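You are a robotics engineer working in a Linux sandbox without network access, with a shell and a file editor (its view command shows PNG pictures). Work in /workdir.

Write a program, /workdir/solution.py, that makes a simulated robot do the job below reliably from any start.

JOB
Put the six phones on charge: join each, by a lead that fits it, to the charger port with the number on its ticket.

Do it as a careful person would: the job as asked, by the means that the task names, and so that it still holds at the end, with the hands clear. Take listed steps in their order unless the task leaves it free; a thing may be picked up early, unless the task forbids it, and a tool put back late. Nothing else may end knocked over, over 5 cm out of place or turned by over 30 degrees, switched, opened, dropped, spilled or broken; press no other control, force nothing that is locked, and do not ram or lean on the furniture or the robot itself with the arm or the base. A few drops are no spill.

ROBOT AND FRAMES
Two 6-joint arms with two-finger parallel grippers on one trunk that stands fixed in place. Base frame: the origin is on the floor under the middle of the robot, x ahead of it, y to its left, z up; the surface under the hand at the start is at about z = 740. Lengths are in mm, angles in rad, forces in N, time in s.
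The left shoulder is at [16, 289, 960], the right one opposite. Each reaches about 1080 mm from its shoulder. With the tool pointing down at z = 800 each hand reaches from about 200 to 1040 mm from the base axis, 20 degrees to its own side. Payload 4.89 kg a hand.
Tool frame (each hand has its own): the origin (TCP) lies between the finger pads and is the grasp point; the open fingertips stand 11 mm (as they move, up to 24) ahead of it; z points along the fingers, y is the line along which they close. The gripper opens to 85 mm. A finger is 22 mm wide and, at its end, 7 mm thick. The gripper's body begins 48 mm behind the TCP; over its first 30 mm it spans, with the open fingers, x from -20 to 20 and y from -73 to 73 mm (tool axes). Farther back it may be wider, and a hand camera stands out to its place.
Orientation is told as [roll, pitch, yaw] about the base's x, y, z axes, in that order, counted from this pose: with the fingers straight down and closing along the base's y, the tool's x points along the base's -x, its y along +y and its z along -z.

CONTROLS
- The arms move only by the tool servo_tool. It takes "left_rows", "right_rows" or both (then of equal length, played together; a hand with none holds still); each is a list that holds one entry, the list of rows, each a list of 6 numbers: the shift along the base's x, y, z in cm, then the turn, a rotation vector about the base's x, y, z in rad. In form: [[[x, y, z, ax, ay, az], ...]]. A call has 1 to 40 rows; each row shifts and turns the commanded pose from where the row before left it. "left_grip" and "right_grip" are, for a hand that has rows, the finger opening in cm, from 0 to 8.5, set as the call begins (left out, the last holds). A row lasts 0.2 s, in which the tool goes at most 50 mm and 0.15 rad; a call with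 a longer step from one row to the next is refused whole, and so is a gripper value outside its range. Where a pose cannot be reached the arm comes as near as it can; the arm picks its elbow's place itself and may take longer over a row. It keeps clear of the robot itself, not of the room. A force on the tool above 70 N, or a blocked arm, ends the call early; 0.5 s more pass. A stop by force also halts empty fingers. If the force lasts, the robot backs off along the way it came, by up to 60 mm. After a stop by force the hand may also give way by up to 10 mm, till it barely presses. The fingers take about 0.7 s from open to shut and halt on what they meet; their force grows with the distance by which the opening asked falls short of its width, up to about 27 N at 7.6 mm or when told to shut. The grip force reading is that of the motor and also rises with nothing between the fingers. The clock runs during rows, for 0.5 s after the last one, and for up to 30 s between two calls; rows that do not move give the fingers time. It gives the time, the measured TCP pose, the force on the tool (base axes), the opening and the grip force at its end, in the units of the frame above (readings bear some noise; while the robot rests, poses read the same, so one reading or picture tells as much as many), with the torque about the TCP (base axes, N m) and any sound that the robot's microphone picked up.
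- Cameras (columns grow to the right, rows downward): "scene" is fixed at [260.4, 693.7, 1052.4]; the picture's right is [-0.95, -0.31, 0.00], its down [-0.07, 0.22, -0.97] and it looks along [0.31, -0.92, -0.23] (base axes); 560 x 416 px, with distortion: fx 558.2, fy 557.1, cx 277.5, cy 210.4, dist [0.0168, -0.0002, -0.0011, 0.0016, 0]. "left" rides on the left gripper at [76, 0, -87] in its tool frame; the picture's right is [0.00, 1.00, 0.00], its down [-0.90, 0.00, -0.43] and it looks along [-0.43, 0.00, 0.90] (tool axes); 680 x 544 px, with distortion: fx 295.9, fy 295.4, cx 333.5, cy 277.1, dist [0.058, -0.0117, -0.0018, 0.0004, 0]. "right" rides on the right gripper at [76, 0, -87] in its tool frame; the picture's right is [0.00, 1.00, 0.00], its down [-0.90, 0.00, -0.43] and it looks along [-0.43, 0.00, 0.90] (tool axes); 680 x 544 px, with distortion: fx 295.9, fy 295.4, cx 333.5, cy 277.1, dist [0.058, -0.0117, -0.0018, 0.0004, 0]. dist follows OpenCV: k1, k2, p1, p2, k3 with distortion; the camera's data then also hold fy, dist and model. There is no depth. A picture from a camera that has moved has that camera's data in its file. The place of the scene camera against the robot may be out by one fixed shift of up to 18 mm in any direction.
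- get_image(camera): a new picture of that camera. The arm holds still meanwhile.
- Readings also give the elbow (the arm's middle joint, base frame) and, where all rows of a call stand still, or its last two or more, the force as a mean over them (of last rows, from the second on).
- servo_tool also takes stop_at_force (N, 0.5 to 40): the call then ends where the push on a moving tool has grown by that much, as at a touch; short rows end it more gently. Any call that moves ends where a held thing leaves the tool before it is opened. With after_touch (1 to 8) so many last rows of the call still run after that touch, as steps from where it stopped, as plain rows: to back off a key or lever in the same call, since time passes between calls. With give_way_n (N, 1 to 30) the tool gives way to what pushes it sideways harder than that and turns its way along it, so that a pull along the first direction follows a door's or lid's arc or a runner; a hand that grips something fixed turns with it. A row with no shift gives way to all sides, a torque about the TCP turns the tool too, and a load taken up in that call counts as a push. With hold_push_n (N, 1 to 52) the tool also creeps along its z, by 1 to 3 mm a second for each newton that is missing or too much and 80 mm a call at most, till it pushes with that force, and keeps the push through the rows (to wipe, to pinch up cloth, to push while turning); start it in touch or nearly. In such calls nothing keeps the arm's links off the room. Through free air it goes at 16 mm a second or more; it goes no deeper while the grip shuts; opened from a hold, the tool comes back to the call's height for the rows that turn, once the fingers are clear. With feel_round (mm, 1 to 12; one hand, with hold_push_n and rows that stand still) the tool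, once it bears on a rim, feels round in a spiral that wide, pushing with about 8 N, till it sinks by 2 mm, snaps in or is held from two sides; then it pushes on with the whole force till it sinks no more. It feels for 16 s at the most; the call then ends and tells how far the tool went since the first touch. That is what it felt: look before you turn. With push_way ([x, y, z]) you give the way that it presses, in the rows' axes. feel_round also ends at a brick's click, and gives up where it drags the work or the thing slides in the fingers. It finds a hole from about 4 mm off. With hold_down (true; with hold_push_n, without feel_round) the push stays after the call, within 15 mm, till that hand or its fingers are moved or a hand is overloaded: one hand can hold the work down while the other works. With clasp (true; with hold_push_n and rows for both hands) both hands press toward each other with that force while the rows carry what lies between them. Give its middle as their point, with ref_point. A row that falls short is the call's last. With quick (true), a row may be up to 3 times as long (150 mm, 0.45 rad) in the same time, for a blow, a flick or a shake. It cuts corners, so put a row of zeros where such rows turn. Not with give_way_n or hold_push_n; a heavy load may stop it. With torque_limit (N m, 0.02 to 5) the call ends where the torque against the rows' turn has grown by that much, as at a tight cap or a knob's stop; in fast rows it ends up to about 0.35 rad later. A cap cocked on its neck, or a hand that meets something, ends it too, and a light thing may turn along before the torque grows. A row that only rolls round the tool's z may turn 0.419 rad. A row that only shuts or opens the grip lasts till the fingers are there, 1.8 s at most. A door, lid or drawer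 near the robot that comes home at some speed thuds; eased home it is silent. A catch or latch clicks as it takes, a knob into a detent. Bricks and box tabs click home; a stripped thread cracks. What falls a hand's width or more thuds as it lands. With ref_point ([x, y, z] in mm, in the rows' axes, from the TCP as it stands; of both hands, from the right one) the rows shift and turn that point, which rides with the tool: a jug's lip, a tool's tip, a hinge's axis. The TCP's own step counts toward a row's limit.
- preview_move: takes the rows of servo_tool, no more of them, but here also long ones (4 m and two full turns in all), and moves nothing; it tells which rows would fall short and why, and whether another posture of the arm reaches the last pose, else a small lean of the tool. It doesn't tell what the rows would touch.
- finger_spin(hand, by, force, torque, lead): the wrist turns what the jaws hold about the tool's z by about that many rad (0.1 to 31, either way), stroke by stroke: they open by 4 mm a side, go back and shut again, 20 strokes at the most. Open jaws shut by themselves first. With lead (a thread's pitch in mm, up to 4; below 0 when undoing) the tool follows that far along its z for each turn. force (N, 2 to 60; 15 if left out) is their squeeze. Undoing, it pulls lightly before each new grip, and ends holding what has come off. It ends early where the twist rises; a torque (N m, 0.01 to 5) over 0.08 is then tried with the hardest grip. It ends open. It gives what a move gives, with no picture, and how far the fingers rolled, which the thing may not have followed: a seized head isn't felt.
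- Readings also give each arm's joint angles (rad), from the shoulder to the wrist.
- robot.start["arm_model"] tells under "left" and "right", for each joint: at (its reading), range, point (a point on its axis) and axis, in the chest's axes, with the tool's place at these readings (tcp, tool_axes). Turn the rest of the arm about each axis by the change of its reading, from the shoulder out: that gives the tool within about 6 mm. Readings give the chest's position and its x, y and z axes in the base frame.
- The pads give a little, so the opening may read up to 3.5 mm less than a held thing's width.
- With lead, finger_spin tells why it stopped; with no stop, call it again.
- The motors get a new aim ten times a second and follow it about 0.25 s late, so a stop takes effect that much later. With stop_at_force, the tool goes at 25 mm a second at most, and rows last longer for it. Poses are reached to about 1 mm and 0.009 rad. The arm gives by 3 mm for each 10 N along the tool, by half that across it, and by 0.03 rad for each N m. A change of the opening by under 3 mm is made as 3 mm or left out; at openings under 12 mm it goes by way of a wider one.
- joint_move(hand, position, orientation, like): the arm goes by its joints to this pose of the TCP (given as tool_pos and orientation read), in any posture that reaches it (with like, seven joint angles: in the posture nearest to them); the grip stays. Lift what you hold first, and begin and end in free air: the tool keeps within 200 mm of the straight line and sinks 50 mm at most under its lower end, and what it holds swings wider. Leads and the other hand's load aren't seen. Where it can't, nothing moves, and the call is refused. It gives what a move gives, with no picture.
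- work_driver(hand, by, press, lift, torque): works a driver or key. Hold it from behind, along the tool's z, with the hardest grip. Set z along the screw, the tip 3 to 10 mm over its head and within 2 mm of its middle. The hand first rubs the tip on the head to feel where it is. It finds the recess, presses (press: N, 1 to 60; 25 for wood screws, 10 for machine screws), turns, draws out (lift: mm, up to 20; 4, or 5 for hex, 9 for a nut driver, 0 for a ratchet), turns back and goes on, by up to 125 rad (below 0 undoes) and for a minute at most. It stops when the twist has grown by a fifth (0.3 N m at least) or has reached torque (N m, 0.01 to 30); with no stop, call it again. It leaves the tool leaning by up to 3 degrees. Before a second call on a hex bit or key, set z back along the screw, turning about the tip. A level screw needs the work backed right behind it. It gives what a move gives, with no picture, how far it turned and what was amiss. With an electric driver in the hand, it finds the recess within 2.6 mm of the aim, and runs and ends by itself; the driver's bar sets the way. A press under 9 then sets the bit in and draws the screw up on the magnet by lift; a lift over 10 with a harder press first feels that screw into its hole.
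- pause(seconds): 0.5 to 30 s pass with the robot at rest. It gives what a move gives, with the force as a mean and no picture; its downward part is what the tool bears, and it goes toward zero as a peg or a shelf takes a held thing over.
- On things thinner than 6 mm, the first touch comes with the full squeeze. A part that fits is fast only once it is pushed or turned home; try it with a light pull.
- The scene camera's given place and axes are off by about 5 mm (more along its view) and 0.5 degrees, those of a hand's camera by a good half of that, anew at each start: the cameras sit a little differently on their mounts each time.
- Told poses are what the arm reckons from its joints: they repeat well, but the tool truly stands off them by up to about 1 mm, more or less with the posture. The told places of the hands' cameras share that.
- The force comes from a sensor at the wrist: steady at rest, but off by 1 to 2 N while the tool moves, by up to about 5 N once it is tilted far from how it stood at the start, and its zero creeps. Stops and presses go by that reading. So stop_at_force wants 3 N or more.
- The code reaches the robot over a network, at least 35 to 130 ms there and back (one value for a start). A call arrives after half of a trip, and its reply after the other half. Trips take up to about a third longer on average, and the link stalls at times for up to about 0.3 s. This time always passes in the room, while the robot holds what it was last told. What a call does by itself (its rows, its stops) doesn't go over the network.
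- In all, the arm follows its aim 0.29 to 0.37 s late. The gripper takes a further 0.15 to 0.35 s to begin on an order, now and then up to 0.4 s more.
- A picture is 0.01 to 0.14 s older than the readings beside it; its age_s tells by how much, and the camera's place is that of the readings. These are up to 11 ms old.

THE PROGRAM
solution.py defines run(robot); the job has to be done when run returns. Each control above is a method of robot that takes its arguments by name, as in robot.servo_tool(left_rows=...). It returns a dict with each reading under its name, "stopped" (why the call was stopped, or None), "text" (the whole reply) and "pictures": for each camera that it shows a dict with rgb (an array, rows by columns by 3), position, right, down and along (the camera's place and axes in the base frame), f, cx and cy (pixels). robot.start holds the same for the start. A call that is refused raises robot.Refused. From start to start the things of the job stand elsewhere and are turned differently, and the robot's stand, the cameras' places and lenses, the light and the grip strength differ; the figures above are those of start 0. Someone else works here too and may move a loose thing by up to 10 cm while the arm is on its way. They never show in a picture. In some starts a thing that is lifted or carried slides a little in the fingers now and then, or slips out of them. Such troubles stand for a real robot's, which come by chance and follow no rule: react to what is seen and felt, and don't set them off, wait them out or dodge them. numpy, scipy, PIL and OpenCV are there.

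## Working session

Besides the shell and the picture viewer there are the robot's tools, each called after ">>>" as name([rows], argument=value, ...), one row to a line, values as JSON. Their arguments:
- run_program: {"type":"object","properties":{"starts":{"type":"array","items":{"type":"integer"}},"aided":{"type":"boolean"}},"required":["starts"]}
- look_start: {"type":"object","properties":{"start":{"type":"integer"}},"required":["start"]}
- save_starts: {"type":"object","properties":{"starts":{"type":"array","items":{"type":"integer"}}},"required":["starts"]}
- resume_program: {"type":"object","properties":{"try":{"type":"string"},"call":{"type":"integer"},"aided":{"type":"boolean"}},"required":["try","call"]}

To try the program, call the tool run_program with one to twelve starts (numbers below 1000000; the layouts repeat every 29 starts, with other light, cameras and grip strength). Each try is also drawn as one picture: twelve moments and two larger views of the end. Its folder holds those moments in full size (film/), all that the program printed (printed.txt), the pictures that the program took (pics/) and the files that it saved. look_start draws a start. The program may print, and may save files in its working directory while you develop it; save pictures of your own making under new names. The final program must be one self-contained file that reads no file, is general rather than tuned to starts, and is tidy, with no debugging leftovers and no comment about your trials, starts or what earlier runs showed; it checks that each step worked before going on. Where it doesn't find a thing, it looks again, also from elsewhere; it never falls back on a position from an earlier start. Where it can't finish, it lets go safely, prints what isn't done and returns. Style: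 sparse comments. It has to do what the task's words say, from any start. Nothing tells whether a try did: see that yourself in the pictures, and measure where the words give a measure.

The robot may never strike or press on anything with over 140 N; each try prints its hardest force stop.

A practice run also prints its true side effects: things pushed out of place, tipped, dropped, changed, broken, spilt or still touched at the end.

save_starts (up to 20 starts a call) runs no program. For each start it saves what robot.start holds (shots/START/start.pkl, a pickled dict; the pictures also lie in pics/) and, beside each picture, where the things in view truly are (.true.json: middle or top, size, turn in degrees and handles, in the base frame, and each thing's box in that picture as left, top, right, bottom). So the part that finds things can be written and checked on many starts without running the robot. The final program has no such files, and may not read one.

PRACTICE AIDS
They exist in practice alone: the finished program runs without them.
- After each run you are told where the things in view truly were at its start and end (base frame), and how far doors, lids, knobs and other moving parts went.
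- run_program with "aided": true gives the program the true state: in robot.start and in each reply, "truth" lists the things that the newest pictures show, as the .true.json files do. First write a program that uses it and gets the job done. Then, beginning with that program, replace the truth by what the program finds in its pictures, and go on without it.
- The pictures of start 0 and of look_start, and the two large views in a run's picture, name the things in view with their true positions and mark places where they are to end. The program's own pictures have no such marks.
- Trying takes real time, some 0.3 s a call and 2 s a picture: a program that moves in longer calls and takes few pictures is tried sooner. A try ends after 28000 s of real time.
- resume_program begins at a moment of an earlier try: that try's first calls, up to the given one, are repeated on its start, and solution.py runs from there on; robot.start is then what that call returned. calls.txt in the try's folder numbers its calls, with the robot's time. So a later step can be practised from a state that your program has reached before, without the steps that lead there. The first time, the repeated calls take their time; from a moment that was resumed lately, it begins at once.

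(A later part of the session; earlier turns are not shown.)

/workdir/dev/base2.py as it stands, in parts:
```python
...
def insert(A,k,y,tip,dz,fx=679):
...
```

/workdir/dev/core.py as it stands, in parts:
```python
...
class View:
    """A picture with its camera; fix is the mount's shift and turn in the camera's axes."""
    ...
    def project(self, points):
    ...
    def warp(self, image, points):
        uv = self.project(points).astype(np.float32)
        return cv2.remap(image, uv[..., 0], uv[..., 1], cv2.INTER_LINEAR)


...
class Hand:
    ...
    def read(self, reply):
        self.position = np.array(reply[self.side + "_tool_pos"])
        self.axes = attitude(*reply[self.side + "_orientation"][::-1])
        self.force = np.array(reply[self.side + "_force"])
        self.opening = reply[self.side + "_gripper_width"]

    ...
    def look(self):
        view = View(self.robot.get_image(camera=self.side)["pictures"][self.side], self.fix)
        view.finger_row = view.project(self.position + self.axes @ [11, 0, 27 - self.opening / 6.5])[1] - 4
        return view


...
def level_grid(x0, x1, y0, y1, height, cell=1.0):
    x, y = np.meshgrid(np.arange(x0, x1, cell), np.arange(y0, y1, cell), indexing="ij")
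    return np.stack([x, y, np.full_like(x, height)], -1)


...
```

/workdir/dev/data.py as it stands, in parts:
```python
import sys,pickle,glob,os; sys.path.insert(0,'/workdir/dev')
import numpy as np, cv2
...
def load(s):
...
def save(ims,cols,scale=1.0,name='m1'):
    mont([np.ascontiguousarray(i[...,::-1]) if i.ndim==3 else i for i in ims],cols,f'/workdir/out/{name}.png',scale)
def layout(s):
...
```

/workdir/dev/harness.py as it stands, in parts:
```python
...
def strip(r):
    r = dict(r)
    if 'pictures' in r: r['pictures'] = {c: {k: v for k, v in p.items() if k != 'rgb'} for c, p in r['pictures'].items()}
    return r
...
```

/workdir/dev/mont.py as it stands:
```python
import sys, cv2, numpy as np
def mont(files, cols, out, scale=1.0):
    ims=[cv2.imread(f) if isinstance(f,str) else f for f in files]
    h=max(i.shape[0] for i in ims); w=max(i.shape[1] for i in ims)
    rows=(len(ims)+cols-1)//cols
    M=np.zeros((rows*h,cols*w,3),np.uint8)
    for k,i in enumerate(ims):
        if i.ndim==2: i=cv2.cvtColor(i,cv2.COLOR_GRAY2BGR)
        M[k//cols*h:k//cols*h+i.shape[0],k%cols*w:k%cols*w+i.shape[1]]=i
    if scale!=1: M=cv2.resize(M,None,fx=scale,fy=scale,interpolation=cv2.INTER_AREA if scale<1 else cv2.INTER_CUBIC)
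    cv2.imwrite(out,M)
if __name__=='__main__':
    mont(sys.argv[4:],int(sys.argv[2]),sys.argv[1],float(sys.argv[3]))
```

```bash
cd /workdir/runs; f(){ sed -E 's/(left|right) joints allow a turn[^|]*\|?//; s/stopped in row ([0-9]+).*as was asked.*/touch\1/' $1/notes.txt | grep -v '      link' | grep -v 'touch[0-9]*$' | cut -c1-200; }; f 016_start8 | sed -n 3,70p; echo; f 016_start3 | grep -v "push_home\|^[0-9]* survey\|close_look -" | sed -n 3,80p
```

```text
44 survey 12 plugs cpu 11
44 step <-  link1 lead(<w.flat 680.5,43.7 18d s0.83><w.wide 696.2,-6.5 19d s0.89> m13)
46 close_look -> (<w.flat 680.1,43.6 17d s0.84> )
51 take left grip([680.1  43.6] 17d w12 p-0.35) -> table 740.67 width 12.9 [671.8  40.9 767.9]
53 push_home <- left [-18.5   0.   31.5] [778.3  77.6 772.8] 9
55    . l [758.1  77.2 796. ] F [-17.5   1.2   1.8] w 12.5  heard: snap
55 push_home -> True
64 survey 12 plugs cpu 14
64 step <-  link1 lead(<w.flat 783.8,73.9 0d s1.00 IN><w.wide 720.1,-10.6 10d s0.84> m23)
66 close_look -> (<w.wide 719.6,-10.4 9d s0.88> )
71 take left grip([719.6 -10.4] 9d w16 p-0.35) -> table 740.47 width 15.8 [711.4 -11.4 767.9]
73 push_home <- left [-20.    0.   31.8] [778.3   4.5 772.7] 11
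75    . l [758.4   3.9 796. ] F [-19.    1.1   3.7] w 15.8  heard: snap
75 push_home -> True
84 survey 10 plugs cpu 18
84 step <-  link6 lead(<b.round 697.2,-233.6 -6d s0.75><b.wide 702.5,-181.8 -6d s0.69> m48)
86 close_look -> (<b.round 696.9,-233.8 -6d s0.73> )
91 take right grip([ 696.9 -233.8] -6d w9 p-0.35) -> table 740.87 width 9.2 [ 689.5 -233.5  767.9]
93 push_home <- right [-24.3   0.   32.6] [ 778.7 -299.1  772.8] 16
95 push_home -> True
104 survey 10 plugs cpu 21
104 step <-  link6 lead(<b.round 784.5,-304.6 0d s1.00 IN><b.wide 707.1,-186.5 26d s0.64> m47)
106 close_look -> (<b.wide 707.2,-185.7 26d s0.58> )
111 take right grip([ 707.2 -185.7] 26d w16 p-0.35) -> table 740.57 width 15.8 [ 700.  -188.9  767.7]
113 push_home <- right [-19.8   0.   31.4] [ 778.1 -144.   773. ] 11
115    . r [ 759.2 -143.7  795.6] F [-16.2  -1.    2.9] w 15.8  heard: snap
115 push_home -> True
124 survey 8 plugs cpu 25
124 step <-  link3 lead(<w.flat 690.5,-135.0 -36d s0.77><w.wide 716.1,-88.3 -47d s0.90> m45)
126 close_look -> (<w.flat 690.3,-136.2 -36d s0.86> )
131 take right grip([ 690.3 -136.2] -36d w12 p-0.35) -> table 740.57 width 12.5 [ 683.2 -132.   768.1]
133 push_home <- right [-17.9   0.   31.6] [ 778.2 -216.9  773. ] 9
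135    . r [ 758.6 -217.1  796.6] F [-14.2   0.6   2.3] w 12.5  heard: snap
135 push_home -> True
144 survey 8 plugs cpu 28
144 step <-  link3 lead(<w.flat 783.9,-213.0 0d s1.00 IN><w.wide 757.9,-101.6 -36d s0.69> m42)
146 close_look -> (<w.wide 757.8,-104.1 -39d s0.80> )
146 free_spot -> <w.wide 687.8,-104.1 0d s1.00>
152 take right grip([734.1 -84.9] -39d w5 p0) -> table 740.9 width 5.3 [732.9 -84.6 765.8]
159 shift -> <w.wide 687.8,-104.1 0d s1.00>
165 survey 8 plugs cpu 31
165 step <-  link3 lead(<w.flat 786.9,-215.8 0d s1.00 IN><w.wide 703.6,-104.9 -13d s0.76> m43)
167 close_look -> (<w.wide 703.9,-107.0 -9d s0.91> )
172 take right grip([ 703.9 -107. ] -9d w16 p-0.35) -> table 740.47 width 15.8 [ 696.  -105.1  767.8]
174 push_home <- right [-20.    0.   31.6] [777.7 -53.8 773.1] 11.43
178    . r [752.3 -54.1 799.2] F [-4.1  9.6 -9.8] w 15.8  the right tool went since the first touch: [1.4, -0.9, 3.1]
178 push_home -> False
179 free_spot -> <w.wide 683.9,-107.0 0d s1.00>
192 measure -> ([wide l[778.  -55.6 772.7] r[778.5 -53.9 772.7]])
198 survey 8 plugs cpu 34
198 step <-  link3 lead(<w.flat 783.0,-209.0 0d s1.00 IN><w.wide 714.5,-113.1 -27d s0.77> m40)
200 close_look -> (<w.wide 714.8,-118.0 -17d s0.84> )
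205 take right grip([ 714.8 -118. ] -17d w16 p-0.35) -> table 740.0 width 15.8 [ 709.6 -119.2  775.7]
207 push_home <- right [-13.1   0.   38.5] [778.5 -53.9 772.7] 11
211    . r [762.2 -53.7 810.7] F [-1.5  0.9 -0.9] w 15.8  the right tool went since the first touch: [7.1, 0.1, 6.3] | stopped in row 5 (right hand): it sank and bears again, or is held from two sides
211 push_home -> False
212 free_spot -> <w.wide 694.8,-68.0 0d s1.00>
225 measure -> ([wide l[778.  -55.6 772.7] r[778.8 -54.1 772.8]])
231 survey 8 plugs cpu 38
231 step <-  link3 lead(<w.flat 781.4,-216.3 0d s1.00 IN><w.wide 704.0,-76.9 23d s0.72> m25)
233 close_look -> (<w.wide 705.3,-71.0 6d s0.82> )
233 free_spot -> <w.wide 685.3,-71.0 0d s1.00>
239 take right grip([661.5 -25.2] 50d w5 p0) -> table 740.0 width 0.0 [662.1 -24.8 770.3]
240    . r [606.5 -30.4 825.8] F [ 1.  -0.3 -0.5] w 0.0  heard: pop
246 shift -> <w.wide 685.3,-71.0 0d s1.00>
252 survey 9 plugs cpu 43
252       spare (<w.wide 753.7,15.4 18d s0.71>)
252 step <-  link3 lead(<w.flat 788.0,-212.3 0d s1.00 IN><w.wide 702.4,-24.0 62d s0.78> m20)

44 step <-  link2 lead(<w.flat 792.5,177.3 1d s0.79><w.wide 793.6,125.6 2d s0.76> m38)
51 take left grip([793.1 177.7] 0d w12 p-0.35) -> table 740.17 width 12.5 [785.  177.9 767.6]
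64 step <-  link2 lead(<w.flat 833.8,210.8 0d s1.00 IN><w.wide 793.8,126.0 1d s0.75> m42)
71 take left grip([794.3 125.8] 1d w16 p-0.35) -> table 740.17 width 15.9 [785.6 126.4 767.2]
75    . l [808.  -74.6 795. ] F [-18.9   3.5   3.2] w 15.9  heard: snap
84 step <-  link1 lead(<w.flat 702.5,-46.8 20d s0.68><w.wide 721.8,-96.8 19d s0.73> m45)
86 free_spot -> <w.flat 674.1,-66.5 0d s1.00>
92 take left grip([679.2 -55.6] 20d w5 p0) -> table 740.5 width 6.4 [679.4 -55.8 765.1]
99 shift -> <w.flat 674.1,-66.5 0d s1.00>
105 step <-  link1 lead(<w.flat 672.5,-65.4 2d s0.76><w.wide 721.0,-97.0 20d s0.84> m44)
112 take left grip([674.2 -65.7] 3d w12 p-0.35) -> table 740.37 width 12.5 [666.4 -66.5 767.4]
116    . l [808.8  28.4 795.4] F [-15.    0.4   2.9] w 12.5  heard: snap
125 step <-  link1 lead(<w.flat 833.9,24.8 0d s1.00 IN><w.wide 724.5,-86.6 -34d s0.73> m44)
132 take left grip([725.5 -88.5] -33d w16 p-0.35) -> table 739.97 width 15.9 [718.4 -84.3 767. ]
136    . l [808.2 -44.7 795. ] F [-19.4   2.9   3.3] w 15.9  heard: snap
145 step <-  link3 lead(<w.flat 801.6,-195.7 -0d s0.65><w.wide 803.0,-143.7 -1d s0.59> m47)
152 take right grip([ 801.8 -195.7] -2d w12 p-0.35) -> table 740.37 width 12.5 [ 793.5 -195.5  767.8]
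156    . r [ 808.  -268.2  795.3] F [-16.9  -1.9   4.9] w 12.5  heard: snap
165 step <-  link3 lead(<w.flat 832.8,-265.0 0d s1.00 IN><w.wide 804.0,-147.0 15d s0.63> m47)
172 take right grip([ 804.6 -146.3] 15d w16 p-0.35) -> table 740.17 width 15.9 [ 795.8 -148.2  767. ]
176    . r [ 807.3 -104.8  794.7] F [-16.1  -2.8   5. ] w 15.9  heard: snap
185 step <-  link6 lead(<b.round 708.1,-298.4 27d s0.62><b.wide 687.1,-250.0 26d s0.55> m45)
187 free_spot -> <b.round 708.8,-357.1 0d s1.00>
193 take right grip([ 649.6 -327. ] 32d w5 p0) -> table 740.5 width 2.9 [ 649.2 -326.4  765.4]
200 shift -> <b.round 708.8,-357.1 0d s1.00>
206 step <-  link6 lead(<b.round 707.9,-354.5 3d s0.64><b.wide 686.5,-250.4 26d s0.60> m47)
213 take right grip([ 708.2 -354.2] 2d w9 p-0.35) -> table 740.27 width 8.7 [ 699.6 -354.4  767.5]
219    . r [ 806.6 -348.8  796.1] F [-1.1 -0.2  0.2] w 8.7  the right tool went since the first touch: [6.7, 1.3, 0.8] | stopped in row 5 (right hand): it sank and bears again, or is held from two sid
220 free_spot -> <b.round 708.2,-354.2 0d s1.00>
233 measure -> ([round r[ 812.6 -356.9  764.2]])
239       spare (<b.round 790.8,9.5 -11d s0.70> <w.flat 796.1,-426.3 -33d s0.52>)
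239 step <-  link6 lead(<b.round 708.5,-354.4 0d s0.58><b.wide 686.1,-250.8 26d s0.53> m41)
246 take right grip([ 709.7 -353.3] 1d w9 p-0.35) -> table 740.37 width 9.3 [ 701.8 -353.5  767.4]
250    . r [ 812.4 -357.   790.3] F [-9.1  1.1  8.6] w 8.7 
252    . r [ 812.1 -359.5  792.5] F [-1.7 -0.3  0.2] w 8.7  the right tool went since the first touch: [8.8, -1.1, 3.9] | heard: snap | stopped in row 5 (right hand): it sank and bears again, or is he
261       spare (<b.round 831.3,-366.5 0d s0.45>)
261 step <-  link6 lead(<b.round 810.9,-361.4 0d s1.00 IN><b.wide 686.4,-249.8 28d s0.54> m7)
268 take right grip([ 681.3 -252.8] 25d w16 p-0.35) -> table 740.0 width 0.0 [ 673.5 -256.3  771.6]
269 free_spot -> <b.wide 686.7,-270.2 0d s1.00>
282 measure -> ([wide r[ 828.6 -195.4  771.2]])
288 step <-  link6 lead(<b.round 812.9,-363.2 0d s1.00 IN><b.wide 692.4,-249.7 58d s0.44> m34)
295 take right grip([ 692.3 -249.3] 59d w16 p-0.35) -> table 741.37 width 15.9 [ 688.  -256.8  769.3]
301    . r [ 811.6 -195.9  798.3] F [ 2.6  1.1 -0.3] w 15.9  the right tool went since the first touch: [12.0, -0.6, 3.2] | heard: snap | stopped in row 5 (right hand): it sank and bears again, or is 
310       spare (<b.round 831.3,-365.9 1d s0.46>)
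310 step <-  link5 lead(<w.flat 796.0,-426.4 -34d s0.64><w.wide 824.4,-383.0 -33d s0.63> m45)
317 take right grip([ 796.2 -426.8] -33d w12 p-0.35) -> table 740.27 width 12.5 [ 789.7 -422.3  767.7]
330       spare (<b.round 834.2,-365.2 -1d s0.47>)
330 step <-  link5 lead(<w.flat 832.4,-450.1 0d s1.00 IN><w.wide 822.4,-386.9 -17d s0.58> m47)
332 free_spot -> <w.wide 733.1,-387.1 0d s1.00>
338 take right grip([ 743.5 -366.2] -15d w5 p0) -> table 740.3 width 2.9 [ 744.  -366.5  765.3]
345 shift -> <w.wide 733.1,-387.1 0d s1.00>
351 step <-  link5 lead(<w.flat 835.1,-452.5 0d s1.00 IN><w.wide 744.2,-381.8 6d s0.62> m46)
358 take right grip([ 744.9 -381.2] 7d w16 p-0.35) -> table 740.17 width 15.9 [ 737.1 -382.2  767.2]
362    . r [ 808.7 -165.   794.1] F [-17.2  -2.4   3.9] w 15.9  heard: snap
371       spare (<b.round 834.6,-365.5 -3d s0.49>)
371 step <-  link4 lead(<b.round 790.7,9.3 -11d s0.76><b.wide 781.3,-41.9 177d s0.58> m9)
377 take left grip([790.9   9.4] -11d w9 p-0.35) -> table 740.0 width 9.3 [780.2  11.7 770. ]
381    . l [805.2 110.3 797.3] F [-17.8   2.    1.9] w 9.3  heard: snap
390       spare (<b.round 833.9,-365.4 -3d s0.50> <b.round 781.2,-41.3 -22d s0.43> <b.round 833.4,116.3 0d s1.00 IN>)
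396 step <-  link4 lead(<b.round 836.2,113.7 0d s1.00 IN><b.wide 782.4,-41.5 170d s0.45> m2)
398 close_look UNABLE the plug is not where it was
398 step UNABLE the plug is not where it was
406       spare (<b.round 784.1,-38.8 -16d s0.57> <b.round 833.1,-360.0 -1d s0.51> <b.round 832.9,120.4 0d s1.00 IN>)
412       spare (<b.round 831.7,-369.7 -2d s0.52>)
412 step <-  link4 lead(<b.round 830.9,113.2 0d s1.00 IN><b.wide 782.6,-41.9 -16d s0.52> m29)
414 close_look UNABLE the plug is not where it was
414 step UNABLE the plug is not where it was
422       spare (<b.round 783.5,-39.8 -19d s0.49> <b.round 837.3,117.1 0d s1.00 IN>)
428       spare (<b.round 829.3,-362.9 178d s0.50> <b.round 782.4,-40.7 -17d s0.49> <b.round 830.0,118.5 0d s1.00 IN>)
434       spare (<b.round 835.1,-370.2 -3d s0.46>)
434 step <-  link4 lead(<b.round 834.4,112.5 0d s1.00 IN><b.wide 783.2,-42.4 -15d s0.46> m27)
436 close_look UNABLE the plug is not where it was
436 step UNABLE the plug is not where it was
444       spare (<b.round 784.0,-38.8 -16d s0.56> <b.round 836.9,-360.8 -3d s0.49> <b.round 835.1,119.9 0d s1.00 IN>)
```

```bash
cd /workdir/dev; cat > seq.py <<'E'
"""plan views of the surveys of a run: python seq.py run [n...]"""
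import sys,pickle,glob,os,re; sys.path.insert(0,'/workdir/dev')
import numpy as np, cv2
from job import *
from mont import mont
def calls(run):
    out=[]
    with open(f'/workdir/runs/{run}/calls.pkl','rb') as f:
        try:
            while 1: out.append(pickle.load(f))
        except EOFError: pass
    return out
class Run:
    def __init__(s,run):
        s.dir=f'/workdir/runs/{run}'; s.calls={c[0]:c for c in calls(run)}; s.first=min(s.calls)
        s.states=sorted(int(re.findall(r'state_(\d+)',f)[0]) for f in glob.glob(s.dir+'/state_*'))
        s.st=s.state(s.states[0]); s.face,s.yc=s.st['face'],s.st['middle']; s.H={h.side:h for h in s.st['hands']}
    def state(s,n): return pickle.load(open(f'{s.dir}/state_{n}.pkl','rb'))
    def view(s,n):
        _,name,k,r=s.calls[n]; c=k['camera']; p=dict(r['pictures'][c]); h=s.H[c]
        p['rgb']=cv2.imread(f'{s.dir}/pics/{n:03d}_{c}.png')[...,::-1].copy()
        m=n
        while s.calls[m][1]=='get_image': m-=1
        h.read(s.calls[m][3]); v=View(p,h.fix); v.finger_row=v.project(h.position+h.axes@[11,0,27-h.opening/6.5])[1]-4; v.side=c; v.truth=r.get('truth')
        return v
    def survey(s,n): return {'left':[s.view(n-1),s.view(n-4)],'right':[s.view(n),s.view(n-3)]}
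    def plan(s,n,y0=-420,y1=420,cell=1.0,x0=-300):
        g=level_grid(s.face+x0,s.face+40,s.yc+y0,s.yc+y1,744.5,cell); im=np.zeros(g.shape,np.uint8); V=s.survey(n)
        for side,sg in (('left',1),('right',-1)):
            for v in V[side][::-1]:
                uv=v.project(g); ok=(uv>3).all(2)&(uv[...,0]<676)&(uv[...,1]<v.finger_row)&(sg*(g[...,1]-s.yc)>=0)
                im[ok]=v.warp(v.rgb,g)[ok]
        im=np.ascontiguousarray(im[::-1,::-1]); im=np.clip(im*(110/np.median(im[...,1])),0,255).astype(np.uint8)
        cv2.putText(im,f'{n}',(6,im.shape[0]-8),0,.8,(255,255,0),2); return im
def save(ims,cols,scale=1.0,name='m1'):
    mont([np.ascontiguousarray(i[...,::-1]) if i.ndim==3 else i for i in ims],cols,f'/workdir/out/{name}.png',scale)
if __name__=='__main__':
    R=Run(sys.argv[1]); y0,y1=int(sys.argv[2]),int(sys.argv[3]); ns=[int(a) for a in sys.argv[4:]] or R.states
    save([R.plan(n,y0,y1) for n in ns],max(1,1700//(y1-y0)))
E
cat > notes.sh <<'E'
#!/bin/bash
sed -E 's/(left|right) joints allow a turn[^|]*\|?//; s/stopped in row ([0-9]+).*as was asked.*/touch\1/' /workdir/runs/$1/notes.txt | awk -v a=${2:-0} -v b=${3:-99999} '$1+0>=a && $1+0<=b' | cut -c1-${4:-190}
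E
chmod +x notes.sh; python seq.py 016_start8 -260 160 44 64 84 104 124 144 165 198 231 252; cp ../out/m1.png ../out/m2.png; python seq.py 016_start13 -260 160 44 64 84 104 124 144 165 185
```

```text
[ WARN:0@0.831] global loadsave.cpp:275 findDecoder imread_('/workdir/runs/016_start8/pics/043_left.png'): can't open/read file: check file path/integrity
Traceback (most recent call last):
  File "/workdir/dev/seq.py", line 39, in <module>
    save([R.plan(n,y0,y1) for n in ns],max(1,1700//(y1-y0)))
          ~~~~~~^^^^^^^^^
  File "/workdir/dev/seq.py", line 28, in plan
    g=level_grid(s.face+x0,s.face+40,s.yc+y0,s.yc+y1,744.5,cell); im=np.zeros(g.shape,np.uint8); V=s.survey(n)
                                                                                                   ~~~~~~~~^^^
  File "/workdir/dev/seq.py", line 26, in survey
    def survey(s,n): return {'left':[s.view(n-1),s.view(n-4)],'right':[s.view(n),s.view(n-3)]}
                                     ~~~~~~^^^^^
  File "/workdir/dev/seq.py", line 21, in view
    p['rgb']=cv2.imread(f'{s.dir}/pics/{n:03d}_{c}.png')[...,::-1].copy()
             ~~~~~~~~~~~~~~~~~~~~~~~~~~~~~~~~~~~~~~~~~~~^^^^^^^^^^
TypeError: 'NoneType' object is not subscriptable
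[ WARN:0@0.669] global loadsave.cpp:275 findDecoder imread_('/workdir/runs/016_start13/pics/043_left.png'): can't open/read file: check file path/integrity
Traceback (most recent call last):
  File "/workdir/dev/seq.py", line 39, in <module>
    save([R.plan(n,y0,y1) for n in ns],max(1,1700//(y1-y0)))
          ~~~~~~^^^^^^^^^
  File "/workdir/dev/seq.py", line 28, in plan
    g=level_grid(s.face+x0,s.face+40,s.yc+y0,s.yc+y1,744.5,cell); im=np.zeros(g.shape,np.uint8); V=s.survey(n)
                                                                                                   ~~~~~~~~^^^
  File "/workdir/dev/seq.py", line 26, in survey
    def survey(s,n): return {'left':[s.view(n-1),s.view(n-4)],'right':[s.view(n),s.view(n-3)]}
                                     ~~~~~~^^^^^
  File "/workdir/dev/seq.py", line 21, in view
    p['rgb']=cv2.imread(f'{s.dir}/pics/{n:03d}_{c}.png')[...,::-1].copy()
             ~~~~~~~~~~~~~~~~~~~~~~~~~~~~~~~~~~~~~~~~~~~^^^^^^^^^^
TypeError: 'NoneType' object is not subscriptable
```

View /workdir/out/m2.png

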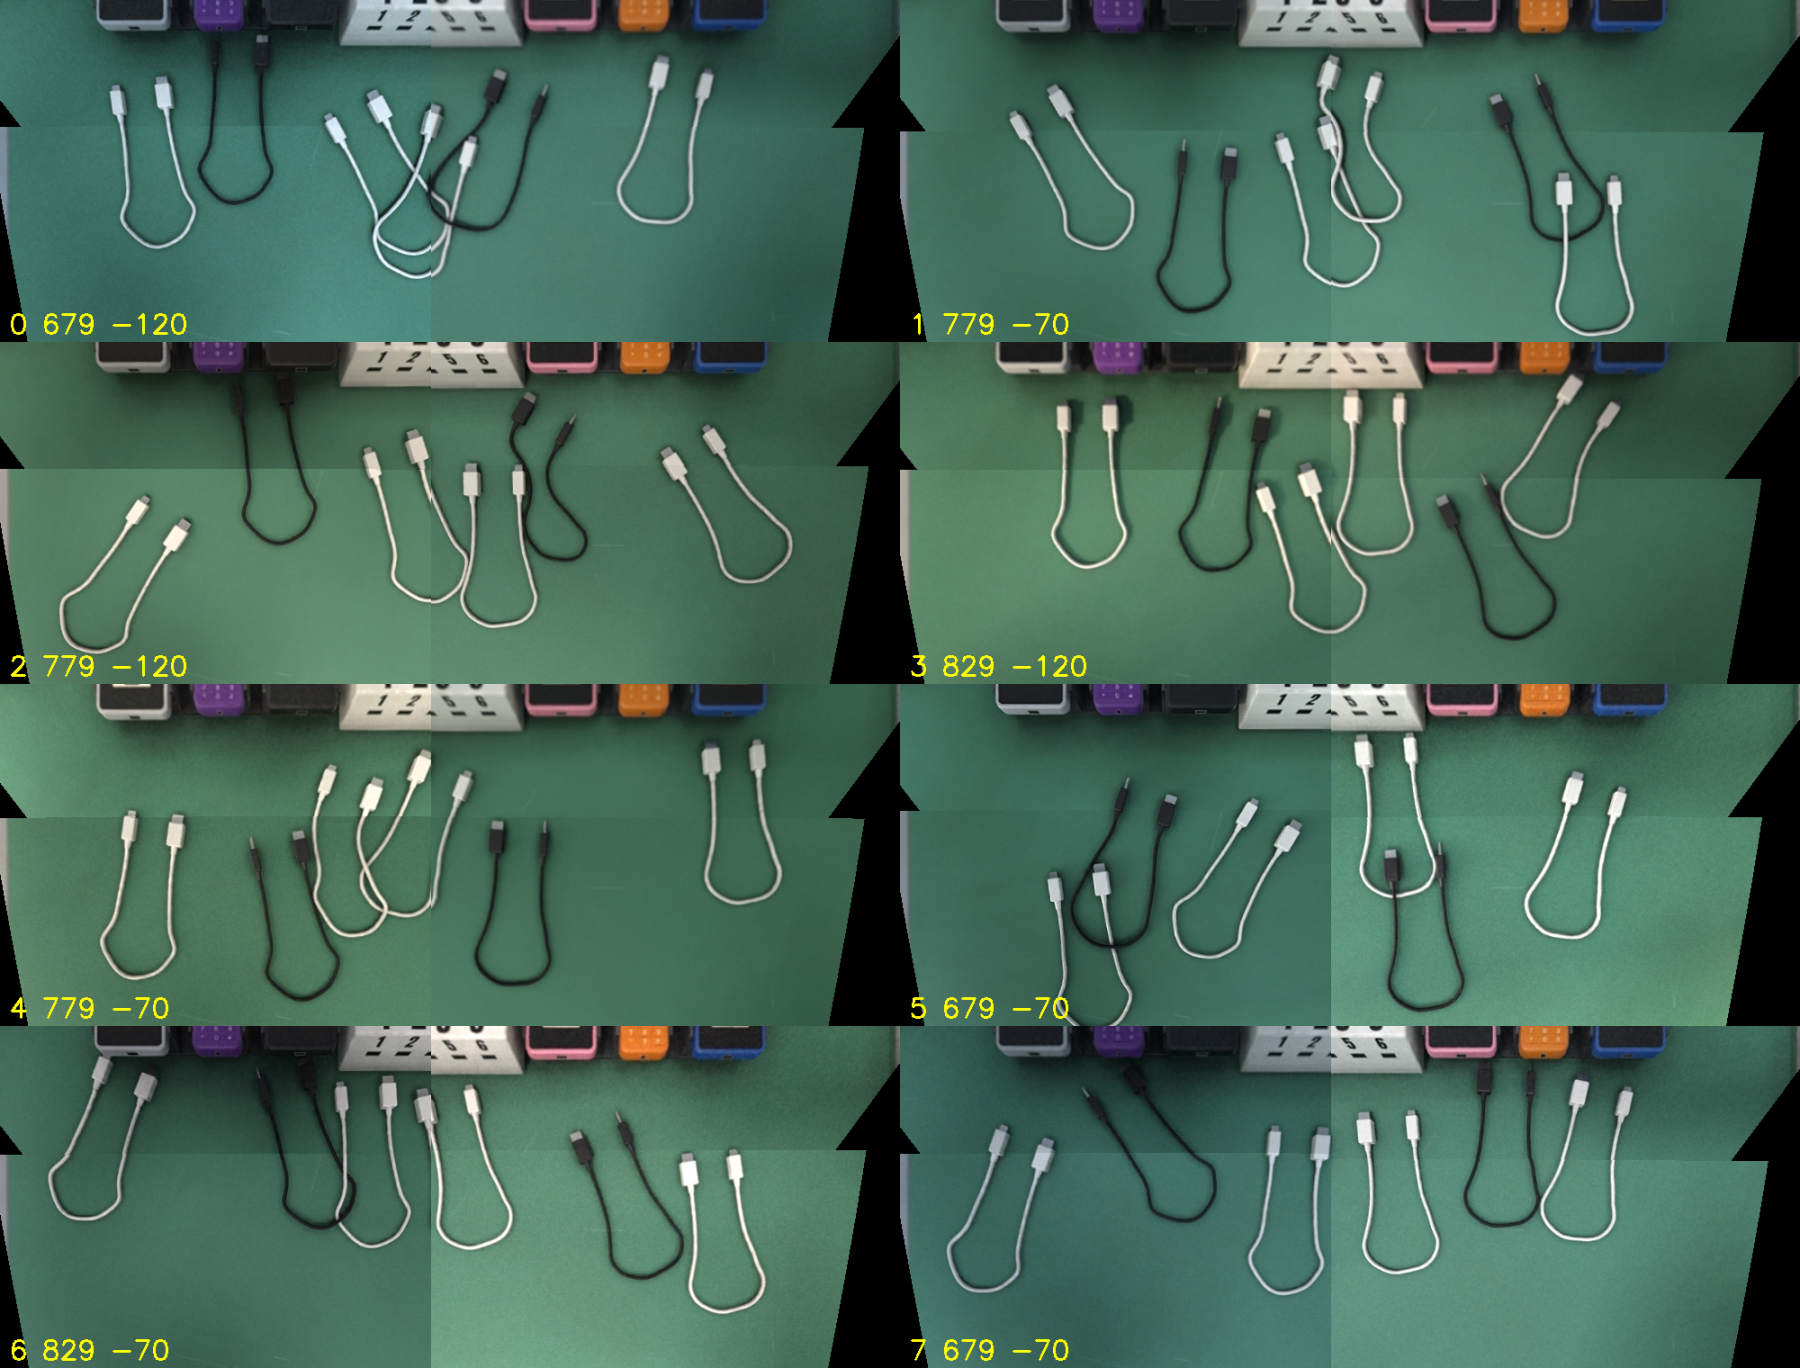

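View /workdir/out/m1.png

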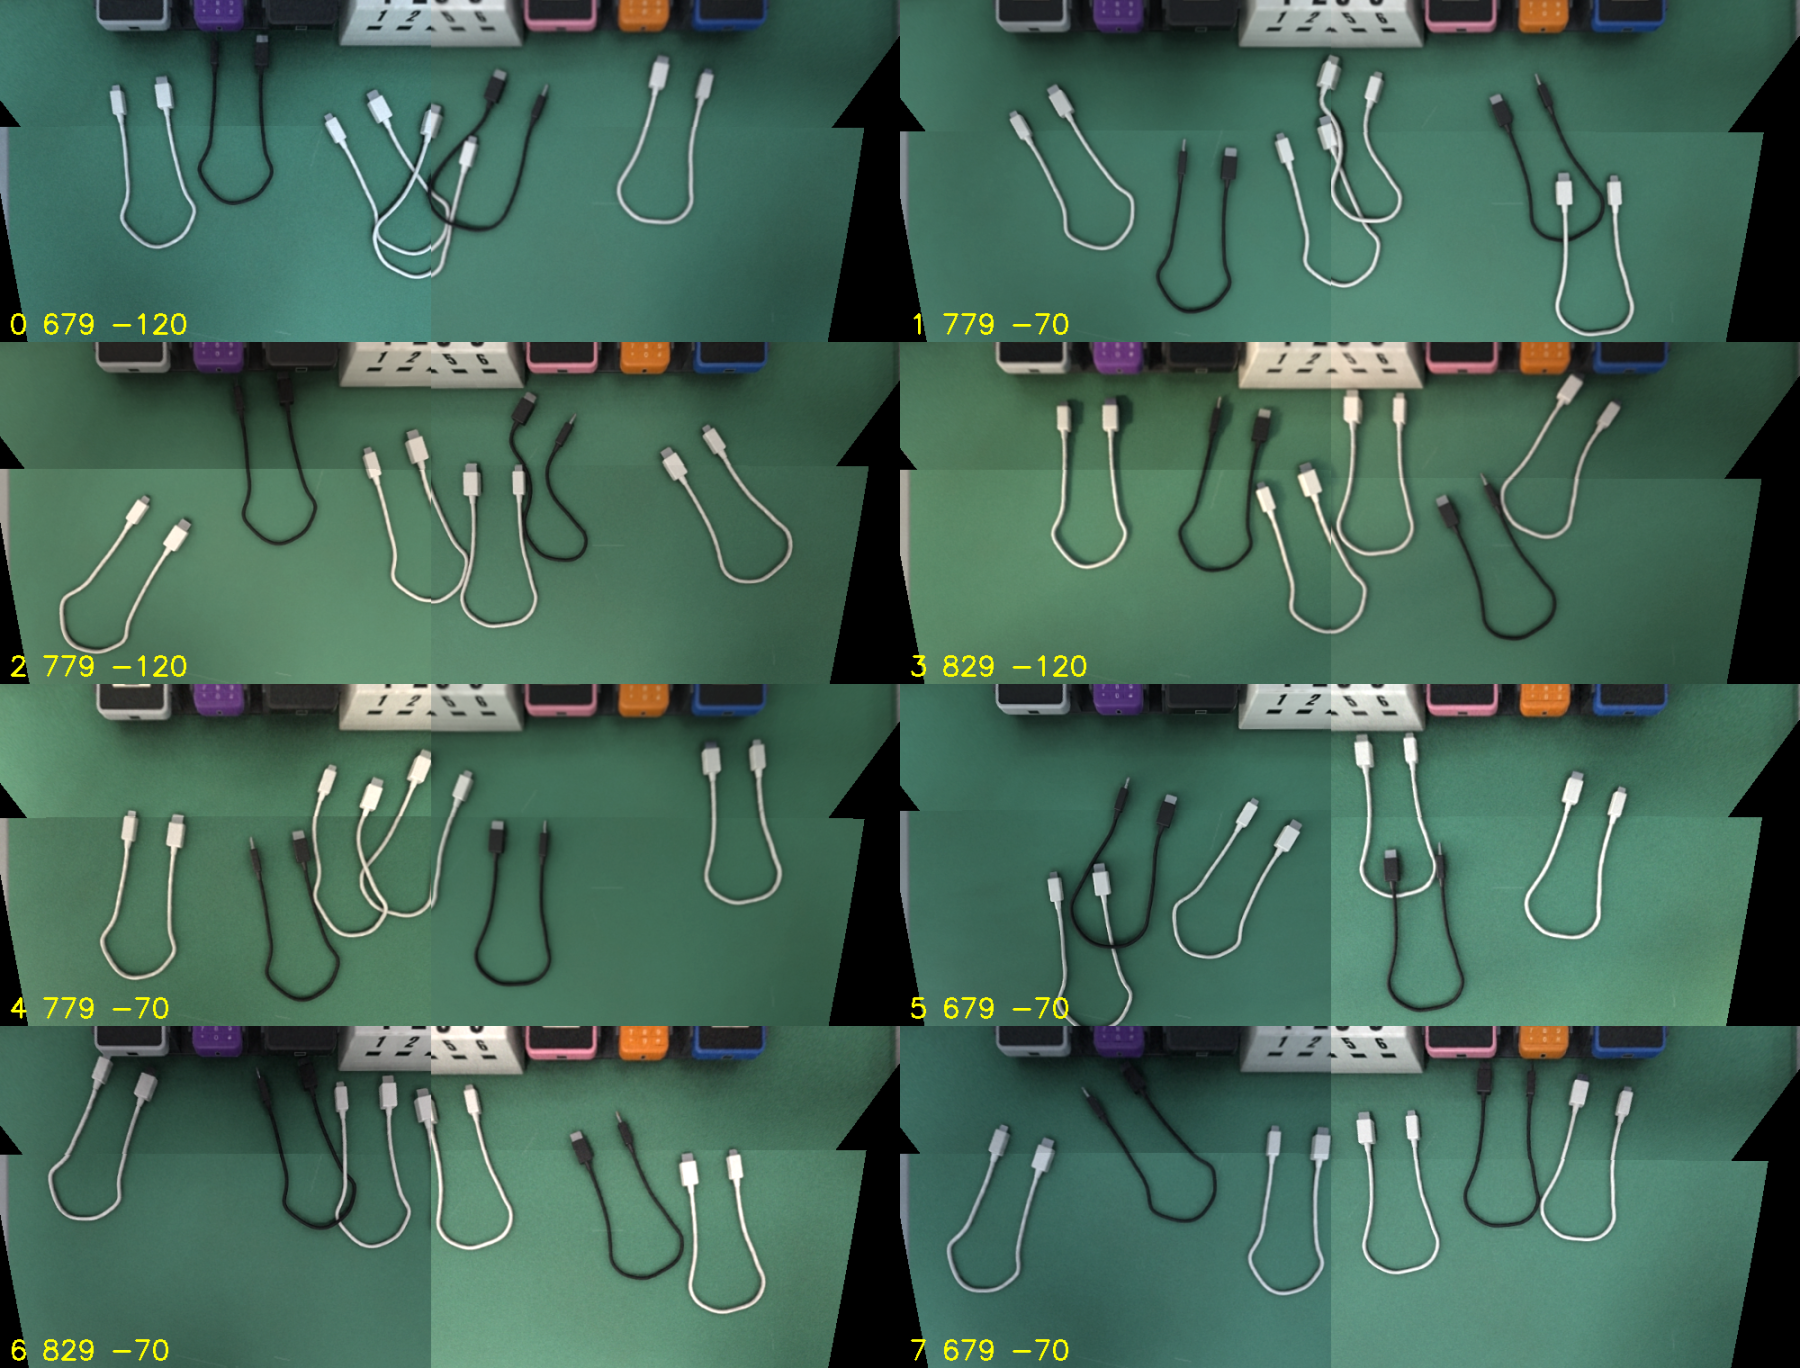

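```bash
cd /workdir/runs; ls 016_start8/pics | grep png | tr '\n' ' '; echo; ls 016_start8; grep -c get_image 016_start8/calls.txt; grep get_image 016_start8/calls.txt | awk '{print $1}' | tr '\n' ' '
```

```text
000_left.png 000_right.png 000_scene.png 002_left.png 005_left.png 007_right.png 010_right.png 012_left.png 014_left.png 017_left.png 019_left.png 021_left.png 023_left.png 026_left.png 030_right.png 032_right.png 034_right.png 036_right.png 039_right.png 041_right.png 043_right.png 047_left.png 048_right.png 050_left.png 051_right.png 054_left.png 072_left.png 073_right.png 076_left.png 077_right.png 080_left.png 098_left.png 099_right.png 101_left.png 102_right.png 105_right.png 122_left.png 123_right.png 126_left.png 127_right.png 129_right.png 146_left.png 147_right.png 149_left.png 150_right.png 153_right.png 169_left.png 170_right.png 172_left.png 173_right.png 176_right.png 193_left.png 194_right.png 196_left.png 197_right.png 199_right.png 221_right.png 224_right.png 226_right.png 229_left.png 230_right.png 232_left.png 233_right.png 235_right.png 257_right.png 259_right.png 261_right.png 265_left.png 266_right.png 268_left.png 269_right.png 271_right.png 287_left.png 288_right.png 290_left.png 291_right.png 294_left.png 310_left.png 311_right.png 313_left.png 314_right.png 316_right.png 331_right.png 333_right.png 335_right.png 338_left.png 339_right.png 341_left.png 342_right.png 345_right.png 359_right.png 362_right.png 364_right.png 367_left.png 368_right.png 370_left.png 371_right.png 373_right.png 388_right.png 390_right.png 392_right.png 
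calls.pkl
calls.txt
film
film.png
notes.txt
pics
printed.txt
solution.py
state_104.pkl
state_124.pkl
state_144.pkl
state_165.pkl
state_198.pkl
state_231.pkl
state_252.pkl
state_273.pkl
state_300.pkl
state_327.pkl
state_44.pkl
state_64.pkl
state_84.pkl
98
2 4 6 8 10 12 14 16 18 20 22 25 27 29 31 33 35 37 40 41 43 44 46 60 61 63 64 66 80 81 83 84 86 100 101 103 104 106 120 121 123 124 126 140 141 143 144 146 161 162 164 165 167 187 189 191 194 195 197 198 200 220 222 224 227 228 230 231 233 248 249 251 252 254 269 270 272 273 275 289 291 293 296 297 299 300 302 316 318 320 323 324 326 327 329 343 345 347 
```

```bash
cd /workdir/dev; python - <<'E'
s=open('seq.py').read()
s=s.replace("        s.st=s.state(","""        shots=[n for n,c in s.calls.items() if c[1]=='get_image']; files=sorted((f for f in glob.glob(s.dir+'/pics/*.png') if not os.path.basename(f).startswith('000')),key=lambda f:int(os.path.basename(f).split('_')[0]))
        s.files=dict(zip(shots[::-1],files[::-1]))
        s.st=s.state(""")
s=s.replace("cv2.imread(f'{s.dir}/pics/{n:03d}_{c}.png')","cv2.imread(s.files[n])")
open('seq.py','w').write(s)
E
rm ../out/m?.png; python seq.py 016_start8 -260 160 44 64 84 104 124 144 165 198 231 252 && cp ../out/m1.png ../out/m2.png && python seq.py 016_start13 -260 160 44 64 84 104 124 144 165 185
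```

```text
(no output)
```

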